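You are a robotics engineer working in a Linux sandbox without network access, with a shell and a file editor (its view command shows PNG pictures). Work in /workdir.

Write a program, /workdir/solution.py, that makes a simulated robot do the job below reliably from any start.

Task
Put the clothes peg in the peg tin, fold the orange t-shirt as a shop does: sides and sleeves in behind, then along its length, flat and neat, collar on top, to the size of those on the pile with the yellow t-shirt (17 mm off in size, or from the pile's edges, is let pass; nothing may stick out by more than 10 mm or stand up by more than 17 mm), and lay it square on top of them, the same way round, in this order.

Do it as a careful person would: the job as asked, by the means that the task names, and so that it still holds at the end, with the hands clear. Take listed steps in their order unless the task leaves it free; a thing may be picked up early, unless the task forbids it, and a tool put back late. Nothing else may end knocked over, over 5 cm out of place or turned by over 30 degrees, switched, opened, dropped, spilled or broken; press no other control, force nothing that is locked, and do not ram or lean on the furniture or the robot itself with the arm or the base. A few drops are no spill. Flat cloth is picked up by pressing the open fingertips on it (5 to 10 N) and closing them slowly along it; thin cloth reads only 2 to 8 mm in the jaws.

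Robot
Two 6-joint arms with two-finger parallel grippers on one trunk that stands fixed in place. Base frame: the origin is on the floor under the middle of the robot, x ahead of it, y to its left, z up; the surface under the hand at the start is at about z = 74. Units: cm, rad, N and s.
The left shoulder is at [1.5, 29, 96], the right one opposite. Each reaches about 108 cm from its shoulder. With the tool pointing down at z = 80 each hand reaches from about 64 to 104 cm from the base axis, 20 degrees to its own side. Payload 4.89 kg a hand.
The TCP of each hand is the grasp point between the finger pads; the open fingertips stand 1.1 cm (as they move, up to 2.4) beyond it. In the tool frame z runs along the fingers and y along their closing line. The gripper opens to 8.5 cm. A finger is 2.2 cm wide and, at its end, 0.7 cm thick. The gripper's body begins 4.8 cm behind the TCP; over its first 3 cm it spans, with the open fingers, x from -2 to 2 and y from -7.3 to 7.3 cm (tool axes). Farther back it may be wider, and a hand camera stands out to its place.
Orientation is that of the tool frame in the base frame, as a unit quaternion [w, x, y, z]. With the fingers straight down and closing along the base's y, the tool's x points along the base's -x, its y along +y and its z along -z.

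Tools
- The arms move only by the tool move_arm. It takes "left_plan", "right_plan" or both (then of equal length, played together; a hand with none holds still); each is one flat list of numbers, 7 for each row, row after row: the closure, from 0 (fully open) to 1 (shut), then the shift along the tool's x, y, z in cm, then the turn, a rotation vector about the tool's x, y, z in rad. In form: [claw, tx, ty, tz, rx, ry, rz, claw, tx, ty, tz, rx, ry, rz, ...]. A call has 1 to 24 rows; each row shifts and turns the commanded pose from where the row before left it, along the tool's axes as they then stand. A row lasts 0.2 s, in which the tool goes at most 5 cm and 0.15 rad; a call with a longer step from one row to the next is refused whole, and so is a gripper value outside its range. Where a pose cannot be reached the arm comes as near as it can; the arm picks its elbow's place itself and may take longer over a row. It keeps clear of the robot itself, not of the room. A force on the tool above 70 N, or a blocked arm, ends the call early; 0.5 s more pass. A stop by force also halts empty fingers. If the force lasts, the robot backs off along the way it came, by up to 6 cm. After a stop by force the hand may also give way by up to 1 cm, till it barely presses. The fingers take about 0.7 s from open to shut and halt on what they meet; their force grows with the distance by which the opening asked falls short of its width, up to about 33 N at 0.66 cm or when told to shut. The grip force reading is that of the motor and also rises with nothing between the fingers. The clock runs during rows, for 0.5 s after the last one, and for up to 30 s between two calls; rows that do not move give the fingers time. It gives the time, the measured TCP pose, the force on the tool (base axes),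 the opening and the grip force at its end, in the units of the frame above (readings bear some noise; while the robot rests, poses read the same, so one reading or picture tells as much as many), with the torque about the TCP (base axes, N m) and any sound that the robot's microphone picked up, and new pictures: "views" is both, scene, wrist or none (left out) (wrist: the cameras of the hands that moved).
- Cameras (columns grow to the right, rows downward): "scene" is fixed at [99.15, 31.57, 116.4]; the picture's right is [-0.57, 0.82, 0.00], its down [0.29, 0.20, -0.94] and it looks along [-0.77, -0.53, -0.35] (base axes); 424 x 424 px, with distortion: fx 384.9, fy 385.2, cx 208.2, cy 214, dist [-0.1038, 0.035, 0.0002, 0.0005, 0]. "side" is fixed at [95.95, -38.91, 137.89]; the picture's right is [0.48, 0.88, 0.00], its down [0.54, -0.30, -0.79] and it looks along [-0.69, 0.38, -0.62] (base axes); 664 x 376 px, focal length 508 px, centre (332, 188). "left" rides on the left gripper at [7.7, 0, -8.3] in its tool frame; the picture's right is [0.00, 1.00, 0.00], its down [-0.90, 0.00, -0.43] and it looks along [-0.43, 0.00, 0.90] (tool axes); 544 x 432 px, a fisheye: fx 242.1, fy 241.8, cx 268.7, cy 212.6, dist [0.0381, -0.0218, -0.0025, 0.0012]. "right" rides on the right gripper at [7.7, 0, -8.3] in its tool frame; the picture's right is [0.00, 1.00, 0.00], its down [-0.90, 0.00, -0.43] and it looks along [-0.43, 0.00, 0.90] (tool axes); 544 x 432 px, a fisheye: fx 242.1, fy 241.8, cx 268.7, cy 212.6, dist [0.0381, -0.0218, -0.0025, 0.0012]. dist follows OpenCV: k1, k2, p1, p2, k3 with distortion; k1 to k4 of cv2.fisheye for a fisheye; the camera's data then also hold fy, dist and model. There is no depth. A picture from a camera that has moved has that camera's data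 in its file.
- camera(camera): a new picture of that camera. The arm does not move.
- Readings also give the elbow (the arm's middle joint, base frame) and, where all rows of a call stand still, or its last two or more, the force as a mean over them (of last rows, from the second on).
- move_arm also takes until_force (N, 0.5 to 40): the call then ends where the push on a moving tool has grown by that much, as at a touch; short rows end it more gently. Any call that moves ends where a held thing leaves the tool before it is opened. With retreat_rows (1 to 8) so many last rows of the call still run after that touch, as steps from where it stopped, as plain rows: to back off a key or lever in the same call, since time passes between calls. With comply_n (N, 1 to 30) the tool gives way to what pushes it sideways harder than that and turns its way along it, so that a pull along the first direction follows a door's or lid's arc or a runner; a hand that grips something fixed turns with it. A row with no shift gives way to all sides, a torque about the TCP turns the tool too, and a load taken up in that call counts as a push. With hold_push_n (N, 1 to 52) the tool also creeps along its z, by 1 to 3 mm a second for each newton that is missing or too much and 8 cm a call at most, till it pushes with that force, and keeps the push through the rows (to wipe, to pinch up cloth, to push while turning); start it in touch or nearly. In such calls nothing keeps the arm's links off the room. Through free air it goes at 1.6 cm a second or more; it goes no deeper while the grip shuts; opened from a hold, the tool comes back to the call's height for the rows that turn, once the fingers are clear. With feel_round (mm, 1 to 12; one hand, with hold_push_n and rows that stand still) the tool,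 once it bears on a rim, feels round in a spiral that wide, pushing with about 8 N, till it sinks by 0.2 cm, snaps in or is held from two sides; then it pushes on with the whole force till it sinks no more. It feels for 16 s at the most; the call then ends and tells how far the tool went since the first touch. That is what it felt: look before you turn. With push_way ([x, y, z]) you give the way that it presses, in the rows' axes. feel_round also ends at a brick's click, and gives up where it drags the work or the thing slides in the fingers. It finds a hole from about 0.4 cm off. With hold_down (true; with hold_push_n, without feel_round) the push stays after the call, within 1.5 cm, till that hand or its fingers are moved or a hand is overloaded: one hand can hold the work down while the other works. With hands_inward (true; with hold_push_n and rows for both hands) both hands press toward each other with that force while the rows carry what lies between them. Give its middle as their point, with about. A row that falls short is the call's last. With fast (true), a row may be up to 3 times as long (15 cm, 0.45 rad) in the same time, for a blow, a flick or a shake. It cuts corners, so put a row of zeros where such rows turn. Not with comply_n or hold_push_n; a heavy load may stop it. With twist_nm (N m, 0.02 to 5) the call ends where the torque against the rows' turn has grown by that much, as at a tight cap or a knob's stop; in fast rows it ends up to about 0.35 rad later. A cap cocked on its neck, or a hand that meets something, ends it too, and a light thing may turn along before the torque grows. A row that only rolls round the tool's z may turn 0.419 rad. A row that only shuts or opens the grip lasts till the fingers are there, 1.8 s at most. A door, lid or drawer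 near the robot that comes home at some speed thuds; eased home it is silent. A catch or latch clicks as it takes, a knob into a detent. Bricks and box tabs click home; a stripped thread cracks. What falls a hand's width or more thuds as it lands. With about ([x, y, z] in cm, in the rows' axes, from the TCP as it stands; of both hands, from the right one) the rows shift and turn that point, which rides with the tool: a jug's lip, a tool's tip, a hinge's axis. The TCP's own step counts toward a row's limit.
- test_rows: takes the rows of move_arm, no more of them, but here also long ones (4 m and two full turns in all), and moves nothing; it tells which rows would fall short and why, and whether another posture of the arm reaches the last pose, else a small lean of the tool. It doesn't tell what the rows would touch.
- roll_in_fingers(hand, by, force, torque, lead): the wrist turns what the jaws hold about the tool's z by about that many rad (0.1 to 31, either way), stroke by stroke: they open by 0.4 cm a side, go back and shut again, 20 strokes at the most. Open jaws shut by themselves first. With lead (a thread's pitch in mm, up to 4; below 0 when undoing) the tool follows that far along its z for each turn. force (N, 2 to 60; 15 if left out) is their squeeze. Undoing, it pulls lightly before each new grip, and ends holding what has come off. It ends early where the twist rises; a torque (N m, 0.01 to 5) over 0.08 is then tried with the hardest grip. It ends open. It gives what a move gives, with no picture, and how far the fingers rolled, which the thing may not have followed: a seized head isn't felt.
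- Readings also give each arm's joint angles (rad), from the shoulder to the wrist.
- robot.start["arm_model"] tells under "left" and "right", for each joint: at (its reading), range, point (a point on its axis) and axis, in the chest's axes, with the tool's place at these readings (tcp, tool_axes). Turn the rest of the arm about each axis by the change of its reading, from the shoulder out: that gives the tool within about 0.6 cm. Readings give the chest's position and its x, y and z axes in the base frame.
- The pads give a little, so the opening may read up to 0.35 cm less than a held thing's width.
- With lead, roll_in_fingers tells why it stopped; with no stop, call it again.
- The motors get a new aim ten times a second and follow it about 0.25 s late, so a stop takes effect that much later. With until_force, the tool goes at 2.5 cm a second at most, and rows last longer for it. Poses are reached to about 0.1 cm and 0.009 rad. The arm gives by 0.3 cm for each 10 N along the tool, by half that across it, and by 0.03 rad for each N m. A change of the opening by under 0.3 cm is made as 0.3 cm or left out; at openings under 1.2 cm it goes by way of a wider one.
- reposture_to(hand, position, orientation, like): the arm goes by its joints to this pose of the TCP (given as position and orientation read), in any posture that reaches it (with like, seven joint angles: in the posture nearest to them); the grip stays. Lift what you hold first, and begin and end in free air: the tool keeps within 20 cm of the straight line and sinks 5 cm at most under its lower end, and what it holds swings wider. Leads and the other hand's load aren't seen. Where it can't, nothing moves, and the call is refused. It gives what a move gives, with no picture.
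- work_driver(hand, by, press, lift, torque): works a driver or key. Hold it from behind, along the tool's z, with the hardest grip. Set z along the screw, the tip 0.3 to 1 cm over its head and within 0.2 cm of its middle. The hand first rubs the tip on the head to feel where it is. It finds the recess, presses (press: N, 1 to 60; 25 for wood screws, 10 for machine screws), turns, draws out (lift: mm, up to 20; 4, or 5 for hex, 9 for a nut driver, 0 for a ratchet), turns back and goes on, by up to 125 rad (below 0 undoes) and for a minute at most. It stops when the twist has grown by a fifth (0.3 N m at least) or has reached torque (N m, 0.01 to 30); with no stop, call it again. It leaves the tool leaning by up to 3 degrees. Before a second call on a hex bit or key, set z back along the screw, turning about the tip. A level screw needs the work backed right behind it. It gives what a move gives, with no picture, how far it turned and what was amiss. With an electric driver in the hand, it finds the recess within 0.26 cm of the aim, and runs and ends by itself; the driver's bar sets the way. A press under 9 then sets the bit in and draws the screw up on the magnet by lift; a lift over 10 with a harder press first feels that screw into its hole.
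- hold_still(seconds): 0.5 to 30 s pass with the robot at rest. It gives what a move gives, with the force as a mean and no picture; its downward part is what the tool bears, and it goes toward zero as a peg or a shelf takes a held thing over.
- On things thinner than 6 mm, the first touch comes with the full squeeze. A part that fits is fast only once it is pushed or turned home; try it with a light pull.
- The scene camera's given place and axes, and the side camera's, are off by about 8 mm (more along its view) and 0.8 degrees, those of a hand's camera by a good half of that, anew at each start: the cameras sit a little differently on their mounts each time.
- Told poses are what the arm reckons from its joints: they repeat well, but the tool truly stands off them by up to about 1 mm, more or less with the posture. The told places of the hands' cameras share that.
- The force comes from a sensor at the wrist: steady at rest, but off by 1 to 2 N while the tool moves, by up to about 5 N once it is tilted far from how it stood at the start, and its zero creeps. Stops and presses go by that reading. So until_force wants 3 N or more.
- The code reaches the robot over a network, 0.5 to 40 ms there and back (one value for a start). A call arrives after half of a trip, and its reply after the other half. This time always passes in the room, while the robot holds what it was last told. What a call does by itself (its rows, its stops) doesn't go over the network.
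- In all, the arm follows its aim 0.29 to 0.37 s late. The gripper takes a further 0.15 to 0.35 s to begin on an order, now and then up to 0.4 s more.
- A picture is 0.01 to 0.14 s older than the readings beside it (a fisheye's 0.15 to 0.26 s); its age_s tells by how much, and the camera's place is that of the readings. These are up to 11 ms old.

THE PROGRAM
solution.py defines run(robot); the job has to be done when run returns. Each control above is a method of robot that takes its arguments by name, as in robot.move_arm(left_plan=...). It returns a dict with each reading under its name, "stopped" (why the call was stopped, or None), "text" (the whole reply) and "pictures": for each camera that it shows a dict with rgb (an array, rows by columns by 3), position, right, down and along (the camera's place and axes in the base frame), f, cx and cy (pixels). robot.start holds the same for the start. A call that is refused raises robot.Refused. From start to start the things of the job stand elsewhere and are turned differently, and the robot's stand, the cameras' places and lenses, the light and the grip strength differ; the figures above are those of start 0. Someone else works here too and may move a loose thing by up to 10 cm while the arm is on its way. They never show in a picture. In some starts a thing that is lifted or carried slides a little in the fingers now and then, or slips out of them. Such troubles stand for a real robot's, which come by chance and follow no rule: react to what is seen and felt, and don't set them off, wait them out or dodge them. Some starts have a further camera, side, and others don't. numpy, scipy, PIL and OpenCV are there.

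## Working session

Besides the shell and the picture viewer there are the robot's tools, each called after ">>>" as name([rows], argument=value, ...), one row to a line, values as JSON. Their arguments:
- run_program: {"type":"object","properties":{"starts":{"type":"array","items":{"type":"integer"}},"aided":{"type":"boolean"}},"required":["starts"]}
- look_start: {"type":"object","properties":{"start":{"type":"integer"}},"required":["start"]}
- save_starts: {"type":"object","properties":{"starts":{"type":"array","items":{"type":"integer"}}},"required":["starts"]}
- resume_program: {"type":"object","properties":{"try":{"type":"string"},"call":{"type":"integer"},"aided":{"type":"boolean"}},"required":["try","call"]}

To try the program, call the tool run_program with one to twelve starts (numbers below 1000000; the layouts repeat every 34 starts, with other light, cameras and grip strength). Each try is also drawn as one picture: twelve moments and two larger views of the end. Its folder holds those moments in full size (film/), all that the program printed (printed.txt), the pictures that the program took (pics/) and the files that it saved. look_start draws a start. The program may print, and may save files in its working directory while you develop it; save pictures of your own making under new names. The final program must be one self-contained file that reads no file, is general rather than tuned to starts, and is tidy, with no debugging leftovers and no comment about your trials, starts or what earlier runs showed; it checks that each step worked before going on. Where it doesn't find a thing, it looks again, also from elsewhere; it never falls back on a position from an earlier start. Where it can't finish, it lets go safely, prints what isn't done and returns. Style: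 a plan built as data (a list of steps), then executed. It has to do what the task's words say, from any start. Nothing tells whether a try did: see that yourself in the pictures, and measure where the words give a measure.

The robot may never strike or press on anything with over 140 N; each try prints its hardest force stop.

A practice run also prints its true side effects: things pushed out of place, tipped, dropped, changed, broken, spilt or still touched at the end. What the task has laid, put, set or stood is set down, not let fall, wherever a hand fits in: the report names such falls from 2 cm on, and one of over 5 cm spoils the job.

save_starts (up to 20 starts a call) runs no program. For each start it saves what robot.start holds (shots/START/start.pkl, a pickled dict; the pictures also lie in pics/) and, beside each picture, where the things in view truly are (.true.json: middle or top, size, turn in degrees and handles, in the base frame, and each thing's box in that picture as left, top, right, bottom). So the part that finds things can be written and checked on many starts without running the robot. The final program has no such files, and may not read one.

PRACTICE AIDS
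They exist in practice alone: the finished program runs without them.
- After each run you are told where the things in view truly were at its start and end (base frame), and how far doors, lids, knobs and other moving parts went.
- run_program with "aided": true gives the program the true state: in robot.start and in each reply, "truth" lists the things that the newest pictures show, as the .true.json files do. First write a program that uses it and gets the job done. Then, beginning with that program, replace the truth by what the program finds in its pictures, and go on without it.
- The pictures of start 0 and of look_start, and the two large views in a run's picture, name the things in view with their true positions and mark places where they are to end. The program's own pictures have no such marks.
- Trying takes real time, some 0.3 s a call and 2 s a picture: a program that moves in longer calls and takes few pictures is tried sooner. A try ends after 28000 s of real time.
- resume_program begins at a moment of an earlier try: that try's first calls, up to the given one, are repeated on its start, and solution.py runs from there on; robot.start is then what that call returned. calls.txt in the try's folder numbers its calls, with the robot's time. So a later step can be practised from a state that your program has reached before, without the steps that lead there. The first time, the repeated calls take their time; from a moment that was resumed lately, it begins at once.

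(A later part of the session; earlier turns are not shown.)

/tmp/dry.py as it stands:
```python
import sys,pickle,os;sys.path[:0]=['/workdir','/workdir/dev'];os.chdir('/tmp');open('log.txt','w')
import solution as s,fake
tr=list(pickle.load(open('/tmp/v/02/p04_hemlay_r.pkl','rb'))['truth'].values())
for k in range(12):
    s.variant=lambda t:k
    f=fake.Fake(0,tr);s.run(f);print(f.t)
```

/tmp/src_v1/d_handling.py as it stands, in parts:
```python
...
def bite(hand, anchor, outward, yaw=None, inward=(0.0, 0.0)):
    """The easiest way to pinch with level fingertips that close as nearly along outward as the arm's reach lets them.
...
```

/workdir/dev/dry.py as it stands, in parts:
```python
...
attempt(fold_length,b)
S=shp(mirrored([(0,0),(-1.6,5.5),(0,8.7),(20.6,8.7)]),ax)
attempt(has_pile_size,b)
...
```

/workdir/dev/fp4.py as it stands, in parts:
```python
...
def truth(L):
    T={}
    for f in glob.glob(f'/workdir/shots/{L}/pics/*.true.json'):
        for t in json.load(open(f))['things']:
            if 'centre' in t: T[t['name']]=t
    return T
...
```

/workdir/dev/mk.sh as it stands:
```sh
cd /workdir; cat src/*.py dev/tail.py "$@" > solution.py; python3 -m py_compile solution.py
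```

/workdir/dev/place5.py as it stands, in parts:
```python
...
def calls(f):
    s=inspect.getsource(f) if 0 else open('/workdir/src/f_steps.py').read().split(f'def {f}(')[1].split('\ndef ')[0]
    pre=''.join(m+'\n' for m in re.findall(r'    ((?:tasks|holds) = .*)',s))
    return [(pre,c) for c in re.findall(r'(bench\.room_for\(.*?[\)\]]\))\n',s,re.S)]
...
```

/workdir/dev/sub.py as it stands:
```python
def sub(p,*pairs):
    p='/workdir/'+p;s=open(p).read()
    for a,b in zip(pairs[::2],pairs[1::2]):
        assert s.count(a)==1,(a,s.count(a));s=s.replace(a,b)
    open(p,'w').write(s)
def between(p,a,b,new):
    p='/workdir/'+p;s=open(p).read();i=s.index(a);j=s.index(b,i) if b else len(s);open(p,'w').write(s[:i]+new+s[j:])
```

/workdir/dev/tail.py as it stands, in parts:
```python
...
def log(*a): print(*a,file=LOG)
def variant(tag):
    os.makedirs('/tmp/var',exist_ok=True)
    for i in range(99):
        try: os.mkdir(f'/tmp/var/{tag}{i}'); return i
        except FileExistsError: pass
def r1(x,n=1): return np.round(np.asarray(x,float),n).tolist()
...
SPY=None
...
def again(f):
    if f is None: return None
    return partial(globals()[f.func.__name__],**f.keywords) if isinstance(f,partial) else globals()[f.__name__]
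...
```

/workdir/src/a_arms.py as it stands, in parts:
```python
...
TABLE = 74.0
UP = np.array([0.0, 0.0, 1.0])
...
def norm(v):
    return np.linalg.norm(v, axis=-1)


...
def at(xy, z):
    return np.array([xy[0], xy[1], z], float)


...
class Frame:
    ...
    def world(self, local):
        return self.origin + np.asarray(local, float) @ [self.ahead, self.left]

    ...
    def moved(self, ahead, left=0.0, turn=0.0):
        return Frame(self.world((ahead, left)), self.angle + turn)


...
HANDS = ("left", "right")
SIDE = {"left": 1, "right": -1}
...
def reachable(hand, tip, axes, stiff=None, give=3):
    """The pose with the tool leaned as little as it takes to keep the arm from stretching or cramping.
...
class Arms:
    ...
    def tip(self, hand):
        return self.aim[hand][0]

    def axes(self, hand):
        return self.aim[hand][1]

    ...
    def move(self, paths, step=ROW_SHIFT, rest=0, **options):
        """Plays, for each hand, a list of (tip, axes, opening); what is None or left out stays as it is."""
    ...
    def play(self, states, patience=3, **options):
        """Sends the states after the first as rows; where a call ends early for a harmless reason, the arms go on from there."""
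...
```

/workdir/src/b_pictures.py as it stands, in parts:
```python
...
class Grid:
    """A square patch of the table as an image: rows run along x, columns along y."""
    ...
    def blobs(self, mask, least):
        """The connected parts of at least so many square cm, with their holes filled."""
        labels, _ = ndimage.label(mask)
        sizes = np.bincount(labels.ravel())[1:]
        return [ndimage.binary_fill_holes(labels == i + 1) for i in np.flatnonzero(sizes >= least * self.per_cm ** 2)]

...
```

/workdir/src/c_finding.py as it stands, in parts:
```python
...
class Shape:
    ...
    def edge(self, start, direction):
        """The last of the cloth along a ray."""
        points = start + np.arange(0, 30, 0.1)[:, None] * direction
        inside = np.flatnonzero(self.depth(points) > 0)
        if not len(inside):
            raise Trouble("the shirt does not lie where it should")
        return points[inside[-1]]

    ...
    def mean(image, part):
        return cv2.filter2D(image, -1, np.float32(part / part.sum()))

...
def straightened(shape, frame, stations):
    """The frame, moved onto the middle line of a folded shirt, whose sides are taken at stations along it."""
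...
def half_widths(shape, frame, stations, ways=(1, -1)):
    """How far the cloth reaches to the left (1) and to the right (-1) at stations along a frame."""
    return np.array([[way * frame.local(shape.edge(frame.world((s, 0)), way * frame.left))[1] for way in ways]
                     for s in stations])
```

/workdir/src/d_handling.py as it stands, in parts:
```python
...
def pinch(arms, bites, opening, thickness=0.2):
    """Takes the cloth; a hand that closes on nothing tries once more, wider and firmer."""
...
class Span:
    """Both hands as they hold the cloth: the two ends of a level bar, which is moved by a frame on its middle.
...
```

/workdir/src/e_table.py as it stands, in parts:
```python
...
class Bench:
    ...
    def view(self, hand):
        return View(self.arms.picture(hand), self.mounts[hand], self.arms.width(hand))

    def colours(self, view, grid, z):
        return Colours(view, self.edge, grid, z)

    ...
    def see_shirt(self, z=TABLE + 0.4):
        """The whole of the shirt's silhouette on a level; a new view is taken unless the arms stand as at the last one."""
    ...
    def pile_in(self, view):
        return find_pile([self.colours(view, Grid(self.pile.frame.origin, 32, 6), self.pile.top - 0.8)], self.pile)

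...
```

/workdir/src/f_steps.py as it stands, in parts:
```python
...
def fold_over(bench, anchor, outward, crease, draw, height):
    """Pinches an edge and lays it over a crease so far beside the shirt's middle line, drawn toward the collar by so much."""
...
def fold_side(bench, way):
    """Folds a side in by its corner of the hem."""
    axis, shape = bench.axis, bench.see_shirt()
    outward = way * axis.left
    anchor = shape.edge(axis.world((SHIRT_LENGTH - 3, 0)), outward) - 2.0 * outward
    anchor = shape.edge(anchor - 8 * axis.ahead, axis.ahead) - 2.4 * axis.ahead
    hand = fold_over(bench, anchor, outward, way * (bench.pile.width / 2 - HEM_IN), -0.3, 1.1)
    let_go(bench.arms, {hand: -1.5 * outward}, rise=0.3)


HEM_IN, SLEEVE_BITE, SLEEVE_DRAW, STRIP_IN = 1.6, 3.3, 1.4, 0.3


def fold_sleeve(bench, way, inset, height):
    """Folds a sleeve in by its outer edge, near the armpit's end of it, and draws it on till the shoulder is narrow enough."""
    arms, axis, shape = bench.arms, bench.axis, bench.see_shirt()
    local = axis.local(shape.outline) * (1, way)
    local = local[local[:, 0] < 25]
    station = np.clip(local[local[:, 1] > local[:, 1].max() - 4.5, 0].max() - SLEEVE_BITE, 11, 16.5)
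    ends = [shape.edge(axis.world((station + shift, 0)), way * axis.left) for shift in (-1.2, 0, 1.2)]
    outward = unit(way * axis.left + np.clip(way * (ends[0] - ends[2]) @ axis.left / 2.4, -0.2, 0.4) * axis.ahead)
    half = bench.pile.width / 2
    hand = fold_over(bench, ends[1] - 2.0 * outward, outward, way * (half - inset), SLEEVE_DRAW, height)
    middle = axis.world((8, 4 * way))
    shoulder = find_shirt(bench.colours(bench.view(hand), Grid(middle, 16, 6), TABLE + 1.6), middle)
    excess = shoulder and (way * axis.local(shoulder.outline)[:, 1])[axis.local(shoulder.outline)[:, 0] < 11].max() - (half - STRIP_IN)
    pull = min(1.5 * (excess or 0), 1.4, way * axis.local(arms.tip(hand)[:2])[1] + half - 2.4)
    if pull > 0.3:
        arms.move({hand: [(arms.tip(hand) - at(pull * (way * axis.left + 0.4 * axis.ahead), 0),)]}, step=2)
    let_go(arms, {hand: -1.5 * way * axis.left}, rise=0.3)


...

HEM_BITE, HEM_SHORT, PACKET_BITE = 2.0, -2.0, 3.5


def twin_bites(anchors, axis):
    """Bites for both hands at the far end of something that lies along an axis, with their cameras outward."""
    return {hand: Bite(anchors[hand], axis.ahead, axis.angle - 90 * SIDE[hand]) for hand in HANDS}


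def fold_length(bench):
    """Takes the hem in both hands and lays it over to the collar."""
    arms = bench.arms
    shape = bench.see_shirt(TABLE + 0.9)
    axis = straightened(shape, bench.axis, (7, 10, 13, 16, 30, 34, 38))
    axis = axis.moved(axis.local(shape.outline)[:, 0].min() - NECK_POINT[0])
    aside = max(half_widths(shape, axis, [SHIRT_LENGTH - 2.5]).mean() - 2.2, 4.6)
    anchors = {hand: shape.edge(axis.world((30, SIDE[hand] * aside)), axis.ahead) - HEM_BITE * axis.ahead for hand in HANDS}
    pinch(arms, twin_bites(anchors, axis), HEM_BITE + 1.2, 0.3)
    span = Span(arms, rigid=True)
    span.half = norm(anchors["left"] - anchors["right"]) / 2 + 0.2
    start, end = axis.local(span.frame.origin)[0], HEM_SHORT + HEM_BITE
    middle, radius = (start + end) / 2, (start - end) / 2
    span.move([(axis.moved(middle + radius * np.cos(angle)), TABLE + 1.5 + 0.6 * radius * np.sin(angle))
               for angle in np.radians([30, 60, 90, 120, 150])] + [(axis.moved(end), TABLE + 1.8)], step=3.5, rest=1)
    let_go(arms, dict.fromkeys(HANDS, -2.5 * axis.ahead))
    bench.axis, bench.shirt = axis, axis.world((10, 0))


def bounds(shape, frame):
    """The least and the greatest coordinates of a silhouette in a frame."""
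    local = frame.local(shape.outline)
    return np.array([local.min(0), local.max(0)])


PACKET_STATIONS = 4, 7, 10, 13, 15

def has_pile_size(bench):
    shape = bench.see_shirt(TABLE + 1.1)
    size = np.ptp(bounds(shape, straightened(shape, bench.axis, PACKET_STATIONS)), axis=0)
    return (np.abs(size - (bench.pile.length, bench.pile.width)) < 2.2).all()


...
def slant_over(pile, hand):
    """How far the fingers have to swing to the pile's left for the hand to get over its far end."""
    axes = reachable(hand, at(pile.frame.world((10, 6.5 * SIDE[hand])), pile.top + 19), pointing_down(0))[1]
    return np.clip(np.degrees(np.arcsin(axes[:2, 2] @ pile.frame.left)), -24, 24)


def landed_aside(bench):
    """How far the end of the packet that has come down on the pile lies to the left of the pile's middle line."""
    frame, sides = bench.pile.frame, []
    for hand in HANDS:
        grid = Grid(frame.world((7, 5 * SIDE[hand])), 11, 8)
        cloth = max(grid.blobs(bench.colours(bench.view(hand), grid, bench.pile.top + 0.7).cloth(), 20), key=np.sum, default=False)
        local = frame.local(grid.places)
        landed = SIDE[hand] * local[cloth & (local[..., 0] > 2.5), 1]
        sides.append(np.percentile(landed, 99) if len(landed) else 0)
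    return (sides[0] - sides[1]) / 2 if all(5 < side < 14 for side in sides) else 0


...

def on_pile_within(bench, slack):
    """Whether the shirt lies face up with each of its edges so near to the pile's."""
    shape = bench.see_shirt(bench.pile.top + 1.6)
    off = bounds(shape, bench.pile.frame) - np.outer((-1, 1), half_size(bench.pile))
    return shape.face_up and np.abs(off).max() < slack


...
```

```bash
cd /workdir && python3 - <<'E'
import sys;sys.path.insert(0,'dev')
from sub import *
F='src/f_steps.py'
sub(F,'''    hand = fold_over(bench, anchor, outward, way * (bench.pile.width / 2 - HEM_IN), -0.3, 1.1)''','''    hand = fold_over(bench, anchor, outward, way * (bench.pile.width / 2 - 1.35), -0.3, 1.1)''',
'''HEM_IN, SLEEVE_BITE, SLEEVE_DRAW, STRIP_IN = 1.6, 3.3, 1.4, 0.3


''','',
'''    station = np.clip(local[local[:, 1] > local[:, 1].max() - 4.5, 0].max() - SLEEVE_BITE, 11, 16.5)
''','''    reach = local[:, 1].max()
    inset += np.interp(reach, (19, 21), (0.6, 0))   # a sleeve whose cuff is turned over unrolls a little on the way
    station = np.clip(local[local[:, 1] > reach - 4.5, 0].max() - 3.3, 11, 16.5)
''',
'''way * (half - inset), SLEEVE_DRAW, height)''','''way * (half - inset), 1.4, height)''',
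'''.max() - (half - STRIP_IN)
    pull = min(1.5 * (excess or 0), 1.4, way''','''.max() - (half - 0.3)
    pull = min(excess or 0, 1.0, way''',
'''    if pull > 0.3:
        arms.move({hand: [(arms.tip(hand) - at(pull * (way * axis.left + 0.4 * axis.ahead), 0),)]}, step=2)''','''    if pull > 0.2:
        arms.move({hand: [(arms.tip(hand) - at(pull * way * axis.left, 0),)]}, step=2)''',
'''HEM_BITE, HEM_SHORT, PACKET_BITE = 2.0, -2.0, 3.5


''','',
'''axis.ahead) - HEM_BITE * axis.ahead for hand in HANDS}
    pinch(arms, twin_bites(anchors, axis), HEM_BITE + 1.2, 0.3)''','''axis.ahead) - 2.0 * axis.ahead for hand in HANDS}
    pinch(arms, twin_bites(anchors, axis), 3.2, 0.3)''',
'''    start, end = axis.local(span.frame.origin)[0], HEM_SHORT + HEM_BITE
    middle, radius = (start + end) / 2, (start - end) / 2
    span.move([(axis.moved(middle + radius * np.cos(angle)), TABLE + 1.5 + 0.6 * radius * np.sin(angle))
               for angle in np.radians([30, 60, 90, 120, 150])] + [(axis.moved(end), TABLE + 1.8)], step=3.5, rest=1)''',
'''    radius = axis.local(span.frame.origin)[0] / 2
    span.move([(axis.moved(radius + radius * np.cos(angle)), TABLE + 1.5 + 0.6 * radius * np.sin(angle))
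               for angle in np.radians([30, 60, 90, 120, 150])] + [(axis, TABLE + 1.8)], step=3.5, rest=1)''',
'''(bench.pile.length, bench.pile.width)) < 2.2).all()''','''(bench.pile.length, bench.pile.width)) < 4.5).all()''',
'''def has_pile_size(bench):
''','''def has_pile_size(bench):
    """Whether the packet has about the pile's size; its loose ends only fall in line once it hangs from the hands."""
''')
between(F,'''    return (sides[0] - sides[1]) / 2 if''','''def on_pile_within''','''    return (sides[0] - sides[1]) / 2 - 0.2 if all(5 < side < 14 for side in sides) else 0


def lift_packet(bench):
    """Lifts the packet by its fold, well within its sides; gives the hands' span, its length and how far left of its middle it is held."""
    arms = bench.arms
    shape = bench.see_shirt(TABLE + 1.1)
    axis = straightened(shape, bench.axis, PACKET_STATIONS)
    if abs(bench.axis.local(axis.world((12, 0)))[1]) < 1.5:
        axis = bench.axis
    fold = np.mean([axis.local(shape.edge(axis.world((10, aside)), axis.ahead))[0] for aside in (-5, 0, 5)])
    left, right = np.minimum(half_widths(shape, axis, (fold - 3.5, fold - 2)).min(0) - 2.3, 6.5)
    half, off_centre = max((left + right) / 2, 4.8), (left - right) / 2
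    grip = axis.moved(fold - 3.5, off_centre)
    bites = twin_bites({hand: grip.world((0, half * SIDE[hand])) for hand in HANDS}, axis)
    pinch(arms, {hand: bite._replace(swing=slant_over(bench.pile, hand) * axis.left) for hand, bite in bites.items()}, 5.0, 0.4)
    span = Span(arms, rigid=True)
    span.half = half + 0.15
    span.move([(grip.moved(-1.5), TABLE + 7), (grip.moved(-10.5), TABLE + 18), (grip.moved(-13.5), TABLE + 22),
               (grip.moved(-11.5), TABLE + 27)], step=3.5)
    return span, fold - bounds(shape, axis)[0, 0] + 1.3, off_centre


def lay_on_pile(bench):
    """Lays the hanging packet on the pile toward the robot, which turns it face up; if it comes down aside, it is lifted again."""
    span, length, shift = lift_packet(bench)
    hanging, touching, halfway = (length / 2, length - 1.5), (length / 2 - 2.5, length - 6), (length / 2 - 10.5, length - 13.8)

    def stations(*points):
        """Points over the pile, on a line that is shifted to the left at the collar, and less so at the fold."""
        line = bench.pile.frame.moved(0, 0.6 * shift, np.degrees(0.8 * shift / length))
        return [(line.moved(ahead), bench.pile.top + height) for ahead, height in points]

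    for _ in range(3):
        span.move(stations(hanging), step=4, rest=1)
        seen = bench.pile_in(bench.view("left"))
        if seen is None or norm(seen.frame.origin - bench.pile.frame.origin) < 2:
            break
        bench.pile = seen
    for tries_left in (2, 1, 0):
        span.move(stations(touching, halfway), step=3, rest=1)
        aside = landed_aside(bench)
        if abs(aside) < 0.7 or not tries_left:
            break
        span.move(stations(touching, hanging), step=3)
        shift -= aside
        span.move(stations(hanging), step=0.5, rest=3)
    span.move(stations((7.0 - length / 2, 3.8), (3.8 - length / 2, 1.1)), step=3, rest=1)
    let_go(bench.arms, dict.fromkeys(HANDS, -3.5 * bench.pile.frame.ahead), rise=0.3)
    bench.shirt = bench.pile.frame.origin


''')
E
cat > dev/x24.py <<'E'
def landed_aside(bench):
    frame, sides,ends = bench.pile.frame, [],[]
    for hand in HANDS:
        grid = Grid(frame.world((7, 5 * SIDE[hand])), 11, 8)
        cloth = max(grid.blobs(bench.colours(bench.view(hand), grid, bench.pile.top + 0.7).cloth(), 20), key=np.sum, default=False)
        local = frame.local(grid.places)
        landed = SIDE[hand] * local[cloth & (local[..., 0] > 2.5), 1]
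        sides.append(np.percentile(landed, 99) if len(landed) else 0)
        ends.append(local[cloth & (local[..., 0] > 2.5)&(SIDE[hand]*local[...,1]>2),0].max(initial=0))
    log('LANDED',r1(sides),'ends',r1(ends),neck());print('landed',r1(sides),r1(ends))
    return (sides[0] - sides[1]) / 2 - 0.2 if all(5 < side < 14 for side in sides) else 0
def neck():
    t=SPY.truth.get('orange t-shirt');F=SPY.bench.pile.frame
    return t and ('neck',r1(F.local(np.array(t['neck'][:2]))),'hem',r1([F.local(np.array(c[:2]))[0] for c in t['own_corners'][:2]]),t['top_z'])
_lg=let_go
def let_go(arms,brushes,opening=2.6,rise=0.0):
    if 'lay_on_pile' not in SPY.stack or 'pinch' in SPY.stack: return _lg(arms,brushes,opening,rise)
    rise=(0.3,0.9)[variant('x24')%2];a=neck()
    starts = {hand: arms.tip(hand) + UP * abs(arms.axes(hand)[2, 1]) * opening / 2 for hand in brushes}
    arms.move({hand: [(starts[hand], None, opening)] for hand in brushes});b=neck()
    arms.move({hand: [reachable(hand, starts[hand] + at(brush, z - norm(arms.axes(hand)[:2, 2])), arms.axes(hand))
                      for z in (rise, 7)] for hand, brush in brushes.items()}, step=3)
    log('RELEASE',rise,a,b,neck());print('rise',rise)
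@guarded
def run(robot):
    PLAN0[2]=PLAN0[2]._replace(remedies=[])
    play(robot,most=1)
E
sh dev/mk.sh dev/x24.py; python3 dev/dry.py 2>&1 | grep -v "^P(" | cut -c1-150 | tail -32; grep -n "HEM_\|SLEEVE_\|PACKET_\|STRIP" src/*.py
```

```text
stretch_out ok None 114.2 0.6
lay_by_hem ok None 142.6 1.6
spread_shirt ok None 175.3 3.2
fold_side ok None 190.2 0.0
fold_side ok None 206.1 0.0
fold_sleeve ok None 223.7 0.1
fold_sleeve ok None 241.1 0.1
folded_in ok True 243.8 0.0
fold_length ok None 259.7 0.7
has_pile_size ok True 264.5 0.0
lay_on_pile ok None 287.6 1.1
on_pile_within ok False 293.2 0.0
draw_pile_near ok None 293.2 0.0
   (0, -4) (0, 16)   (0, -4) (0, 16)   (0, -4) (0, 16)   (0, -4) (0, 16)   (12, -3) (49, 18)   (3, -5) (31, 16)   (0, -4) (23, 15)   (0, -4) (13, 16) 
put_pile_back ok None 320.1 0.0
draw_pile_near ok None 320.1 0.0
   (0, 0) (0, 24)   (0, 0) (0, 24)   (0, 0) (0, 24)   (0, 0) (0, 24)   (24, 0) (43, 27)   (15, -1) (30, 25)   (6, -1) (25, 24)   (0, 0) (23, 23)   (0,
put_pile_back ok None 351.5 0.0
draw_pile_near ok None 362.4 0.0
   (0, 0) (0, 16)   (0, 0) (0, 16)   (0, 0) (0, 16)   (0, 0) (0, 16)   (9, -2) (55, 16)   (3, -1) (32, 18)   (0, 0) (23, 15)   (0, 0) (13, 16)   (0, 0
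put_pile_back ok None 404.8 0.1
draw_pile_near ok None 414.9 0.0
   (0, 4) (0, 24)   (0, 4) (0, 24)   (0, 4) (0, 24)   (0, 4) (0, 24)   (0, 4) (0, 24)   (19, 6) (53, 37)   (12, 3) (33, 27)   (9, 4) (27, 23)   (3, 3)
put_pile_back ok None 460.3 0.1
draw_pile_near ok None 471.2 0.0
   (0, -24) (0, -12)   (0, -24) (0, -12)   (0, -24) (0, -12)   (0, -24) (0, -12)   (0, -24) (0, -12)   (0, -24) (7, -12)   (30, -29) (56, -10)   (0, -
put_pile_back ok None 517.6 0.1
draw_pile_near ok None 531.6 0.0
   (0, -12) (0, 4)   (0, -12) (0, 4)   (0, -12) (0, 4)   (0, -12) (0, 4)   (0, -12) (0, 4)   (22, -14) (57, 2)   (0, -12) (20, 4)   (0, -12) (13, 4)  
put_pile_back ok None 576.6 0.1
set_down ok None 587.2 0.0
set_down ok None 598.6 0.0
src/f_steps.py:292:PACKET_STATIONS = 4, 7, 10, 13, 15
src/f_steps.py:298:    size = np.ptp(bounds(shape, straightened(shape, bench.axis, PACKET_STATIONS)), axis=0)
src/f_steps.py:392:    axis = straightened(shape, bench.axis, PACKET_STATIONS)
```

```bash
cd /workdir && sed -n '50,70p' dev/dry.py; sed 's/(0,8.7),(20.6,8.7)/(0,8.7),(20.6,6.7)/g' dev/dry.py > /tmp/dry2.py; python3 /tmp/dry2.py 2>&1 | grep -v "^P(" | cut -c1-250 | tail -22
```

```text
for F_ in(Frame((85,18),8),Frame((88,18),-8),Frame((89.9,26),10),Frame((91.8,34.7),-23),Frame((103.5,-7.5),34),Frame((108,11.8),21)):
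    b.pile=b.pile._replace(frame=F_);b.pile_home=None;attempt(draw_pile_near,b);S=shp(mirrored([(0,0),(-1.6,5.5),(0,8.7),(20.6,8.7)]),ax);b.axis=ax;attempt(lay_on_pile,b);attempt(put_pile_back,b);print(fmt(b.pile))
attempt(set_down,b)
b.arms.move({'right':[(None,None,0.)]})
attempt(set_down,b)
cv2.imwrite('/workdir/dev/m.jpg',cv2.resize(b.free[::-1,::-1].astype(np.uint8)*255,None,fx=2,fy=2))
lay_on_pile ok None 287.4 1.1
on_pile_within ok False 293.0 0.0
draw_pile_near ok None 293.0 0.0
   (0, -4) (0, 16)   (0, -4) (0, 16)   (0, -4) (0, 16)   (0, -4) (0, 16)   (12, -6) (52, 18)   (7, -3) (32, 19)   (0, -4) (20, 16)   (0, -4) (13, 16)   (0, -4) (0, 16)   (0, -4) (0, 16)   (0, -4) (0, 16)lay_on_pile ok None 319.9 1.4
put_pile_back ok None 319.9 0.0
draw_pile_near ok None 319.9 0.0
   (0, 0) (0, 24)   (0, 0) (0, 24)   (0, 0) (0, 24)   (0, 0) (0, 24)   (24, 0) (49, 27)   (15, -1) (33, 25)   (9, 1) (26, 27)   (0, 0) (23, 23)   (0, 0) (13, 24)   (0, 0) (0, 24)   (0, 0) (0, 24)   (0, 0) (0, 24)lay_on_pile ok None 351.5 1.2
put_pile_back ok None 351.5 0.0
draw_pile_near ok None 362.4 0.0
   (0, 0) (0, 16)   (0, 0) (0, 16)   (0, 0) (0, 16)   (0, 0) (0, 16)   (9, -2) (59, 18)   (3, -1) (32, 18)   (0, 0) (20, 16)   (0, 0) (13, 16)   (0, 0) (0, 16)   (0, 0) (0, 16)   (0, 0) (0, 16)lay_on_pile ok None 390.7 1.3
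put_pile_back ok None 405.0 0.1
draw_pile_near ok None 415.1 0.0
   (0, 4) (0, 24)   (0, 4) (0, 24)   (0, 4) (0, 24)   (0, 4) (0, 24)   (0, 4) (0, 24)   (16, 4) (50, 48)   (12, 3) (40, 28)   (9, 4) (27, 26)   (6, 3) (25, 24)   (3, 3) (23, 23)   (0, 4) (13, 24)   (0, 4) (0, 24)   (0, 4) (0, 24)   (0, 4) (0, 24)lay_
put_pile_back ok None 460.7 0.1
draw_pile_near ok None 471.6 0.0
   (0, -24) (0, -12)   (0, -24) (0, -12)   (0, -24) (0, -12)   (0, -24) (0, -12)   (0, -24) (0, -12)   (0, -24) (7, -12)   (41, -29) (53, -14)   (0, -24) (23, -13)   (0, -24) (13, -12)   (0, -24) (0, -12)   (0, -24) (0, -12)   (0, -24) (0, -12)lay_on
put_pile_back ok None 517.8 0.1
draw_pile_near ok None 531.8 0.0
   (0, -12) (0, 4)   (0, -12) (0, 4)   (0, -12) (0, 4)   (0, -12) (0, 4)   (0, -12) (0, 4)   (26, -12) (57, 2)   (0, -12) (20, 4)   (0, -12) (13, 4)   (0, -12) (0, 4)   (0, -12) (0, 4)   (0, -12) (0, 4)lay_on_pile ok None 559.9 1.2
put_pile_back ok None 576.8 0.1
set_down ok None 587.4 0.0
set_down ok None 598.8 0.0
```

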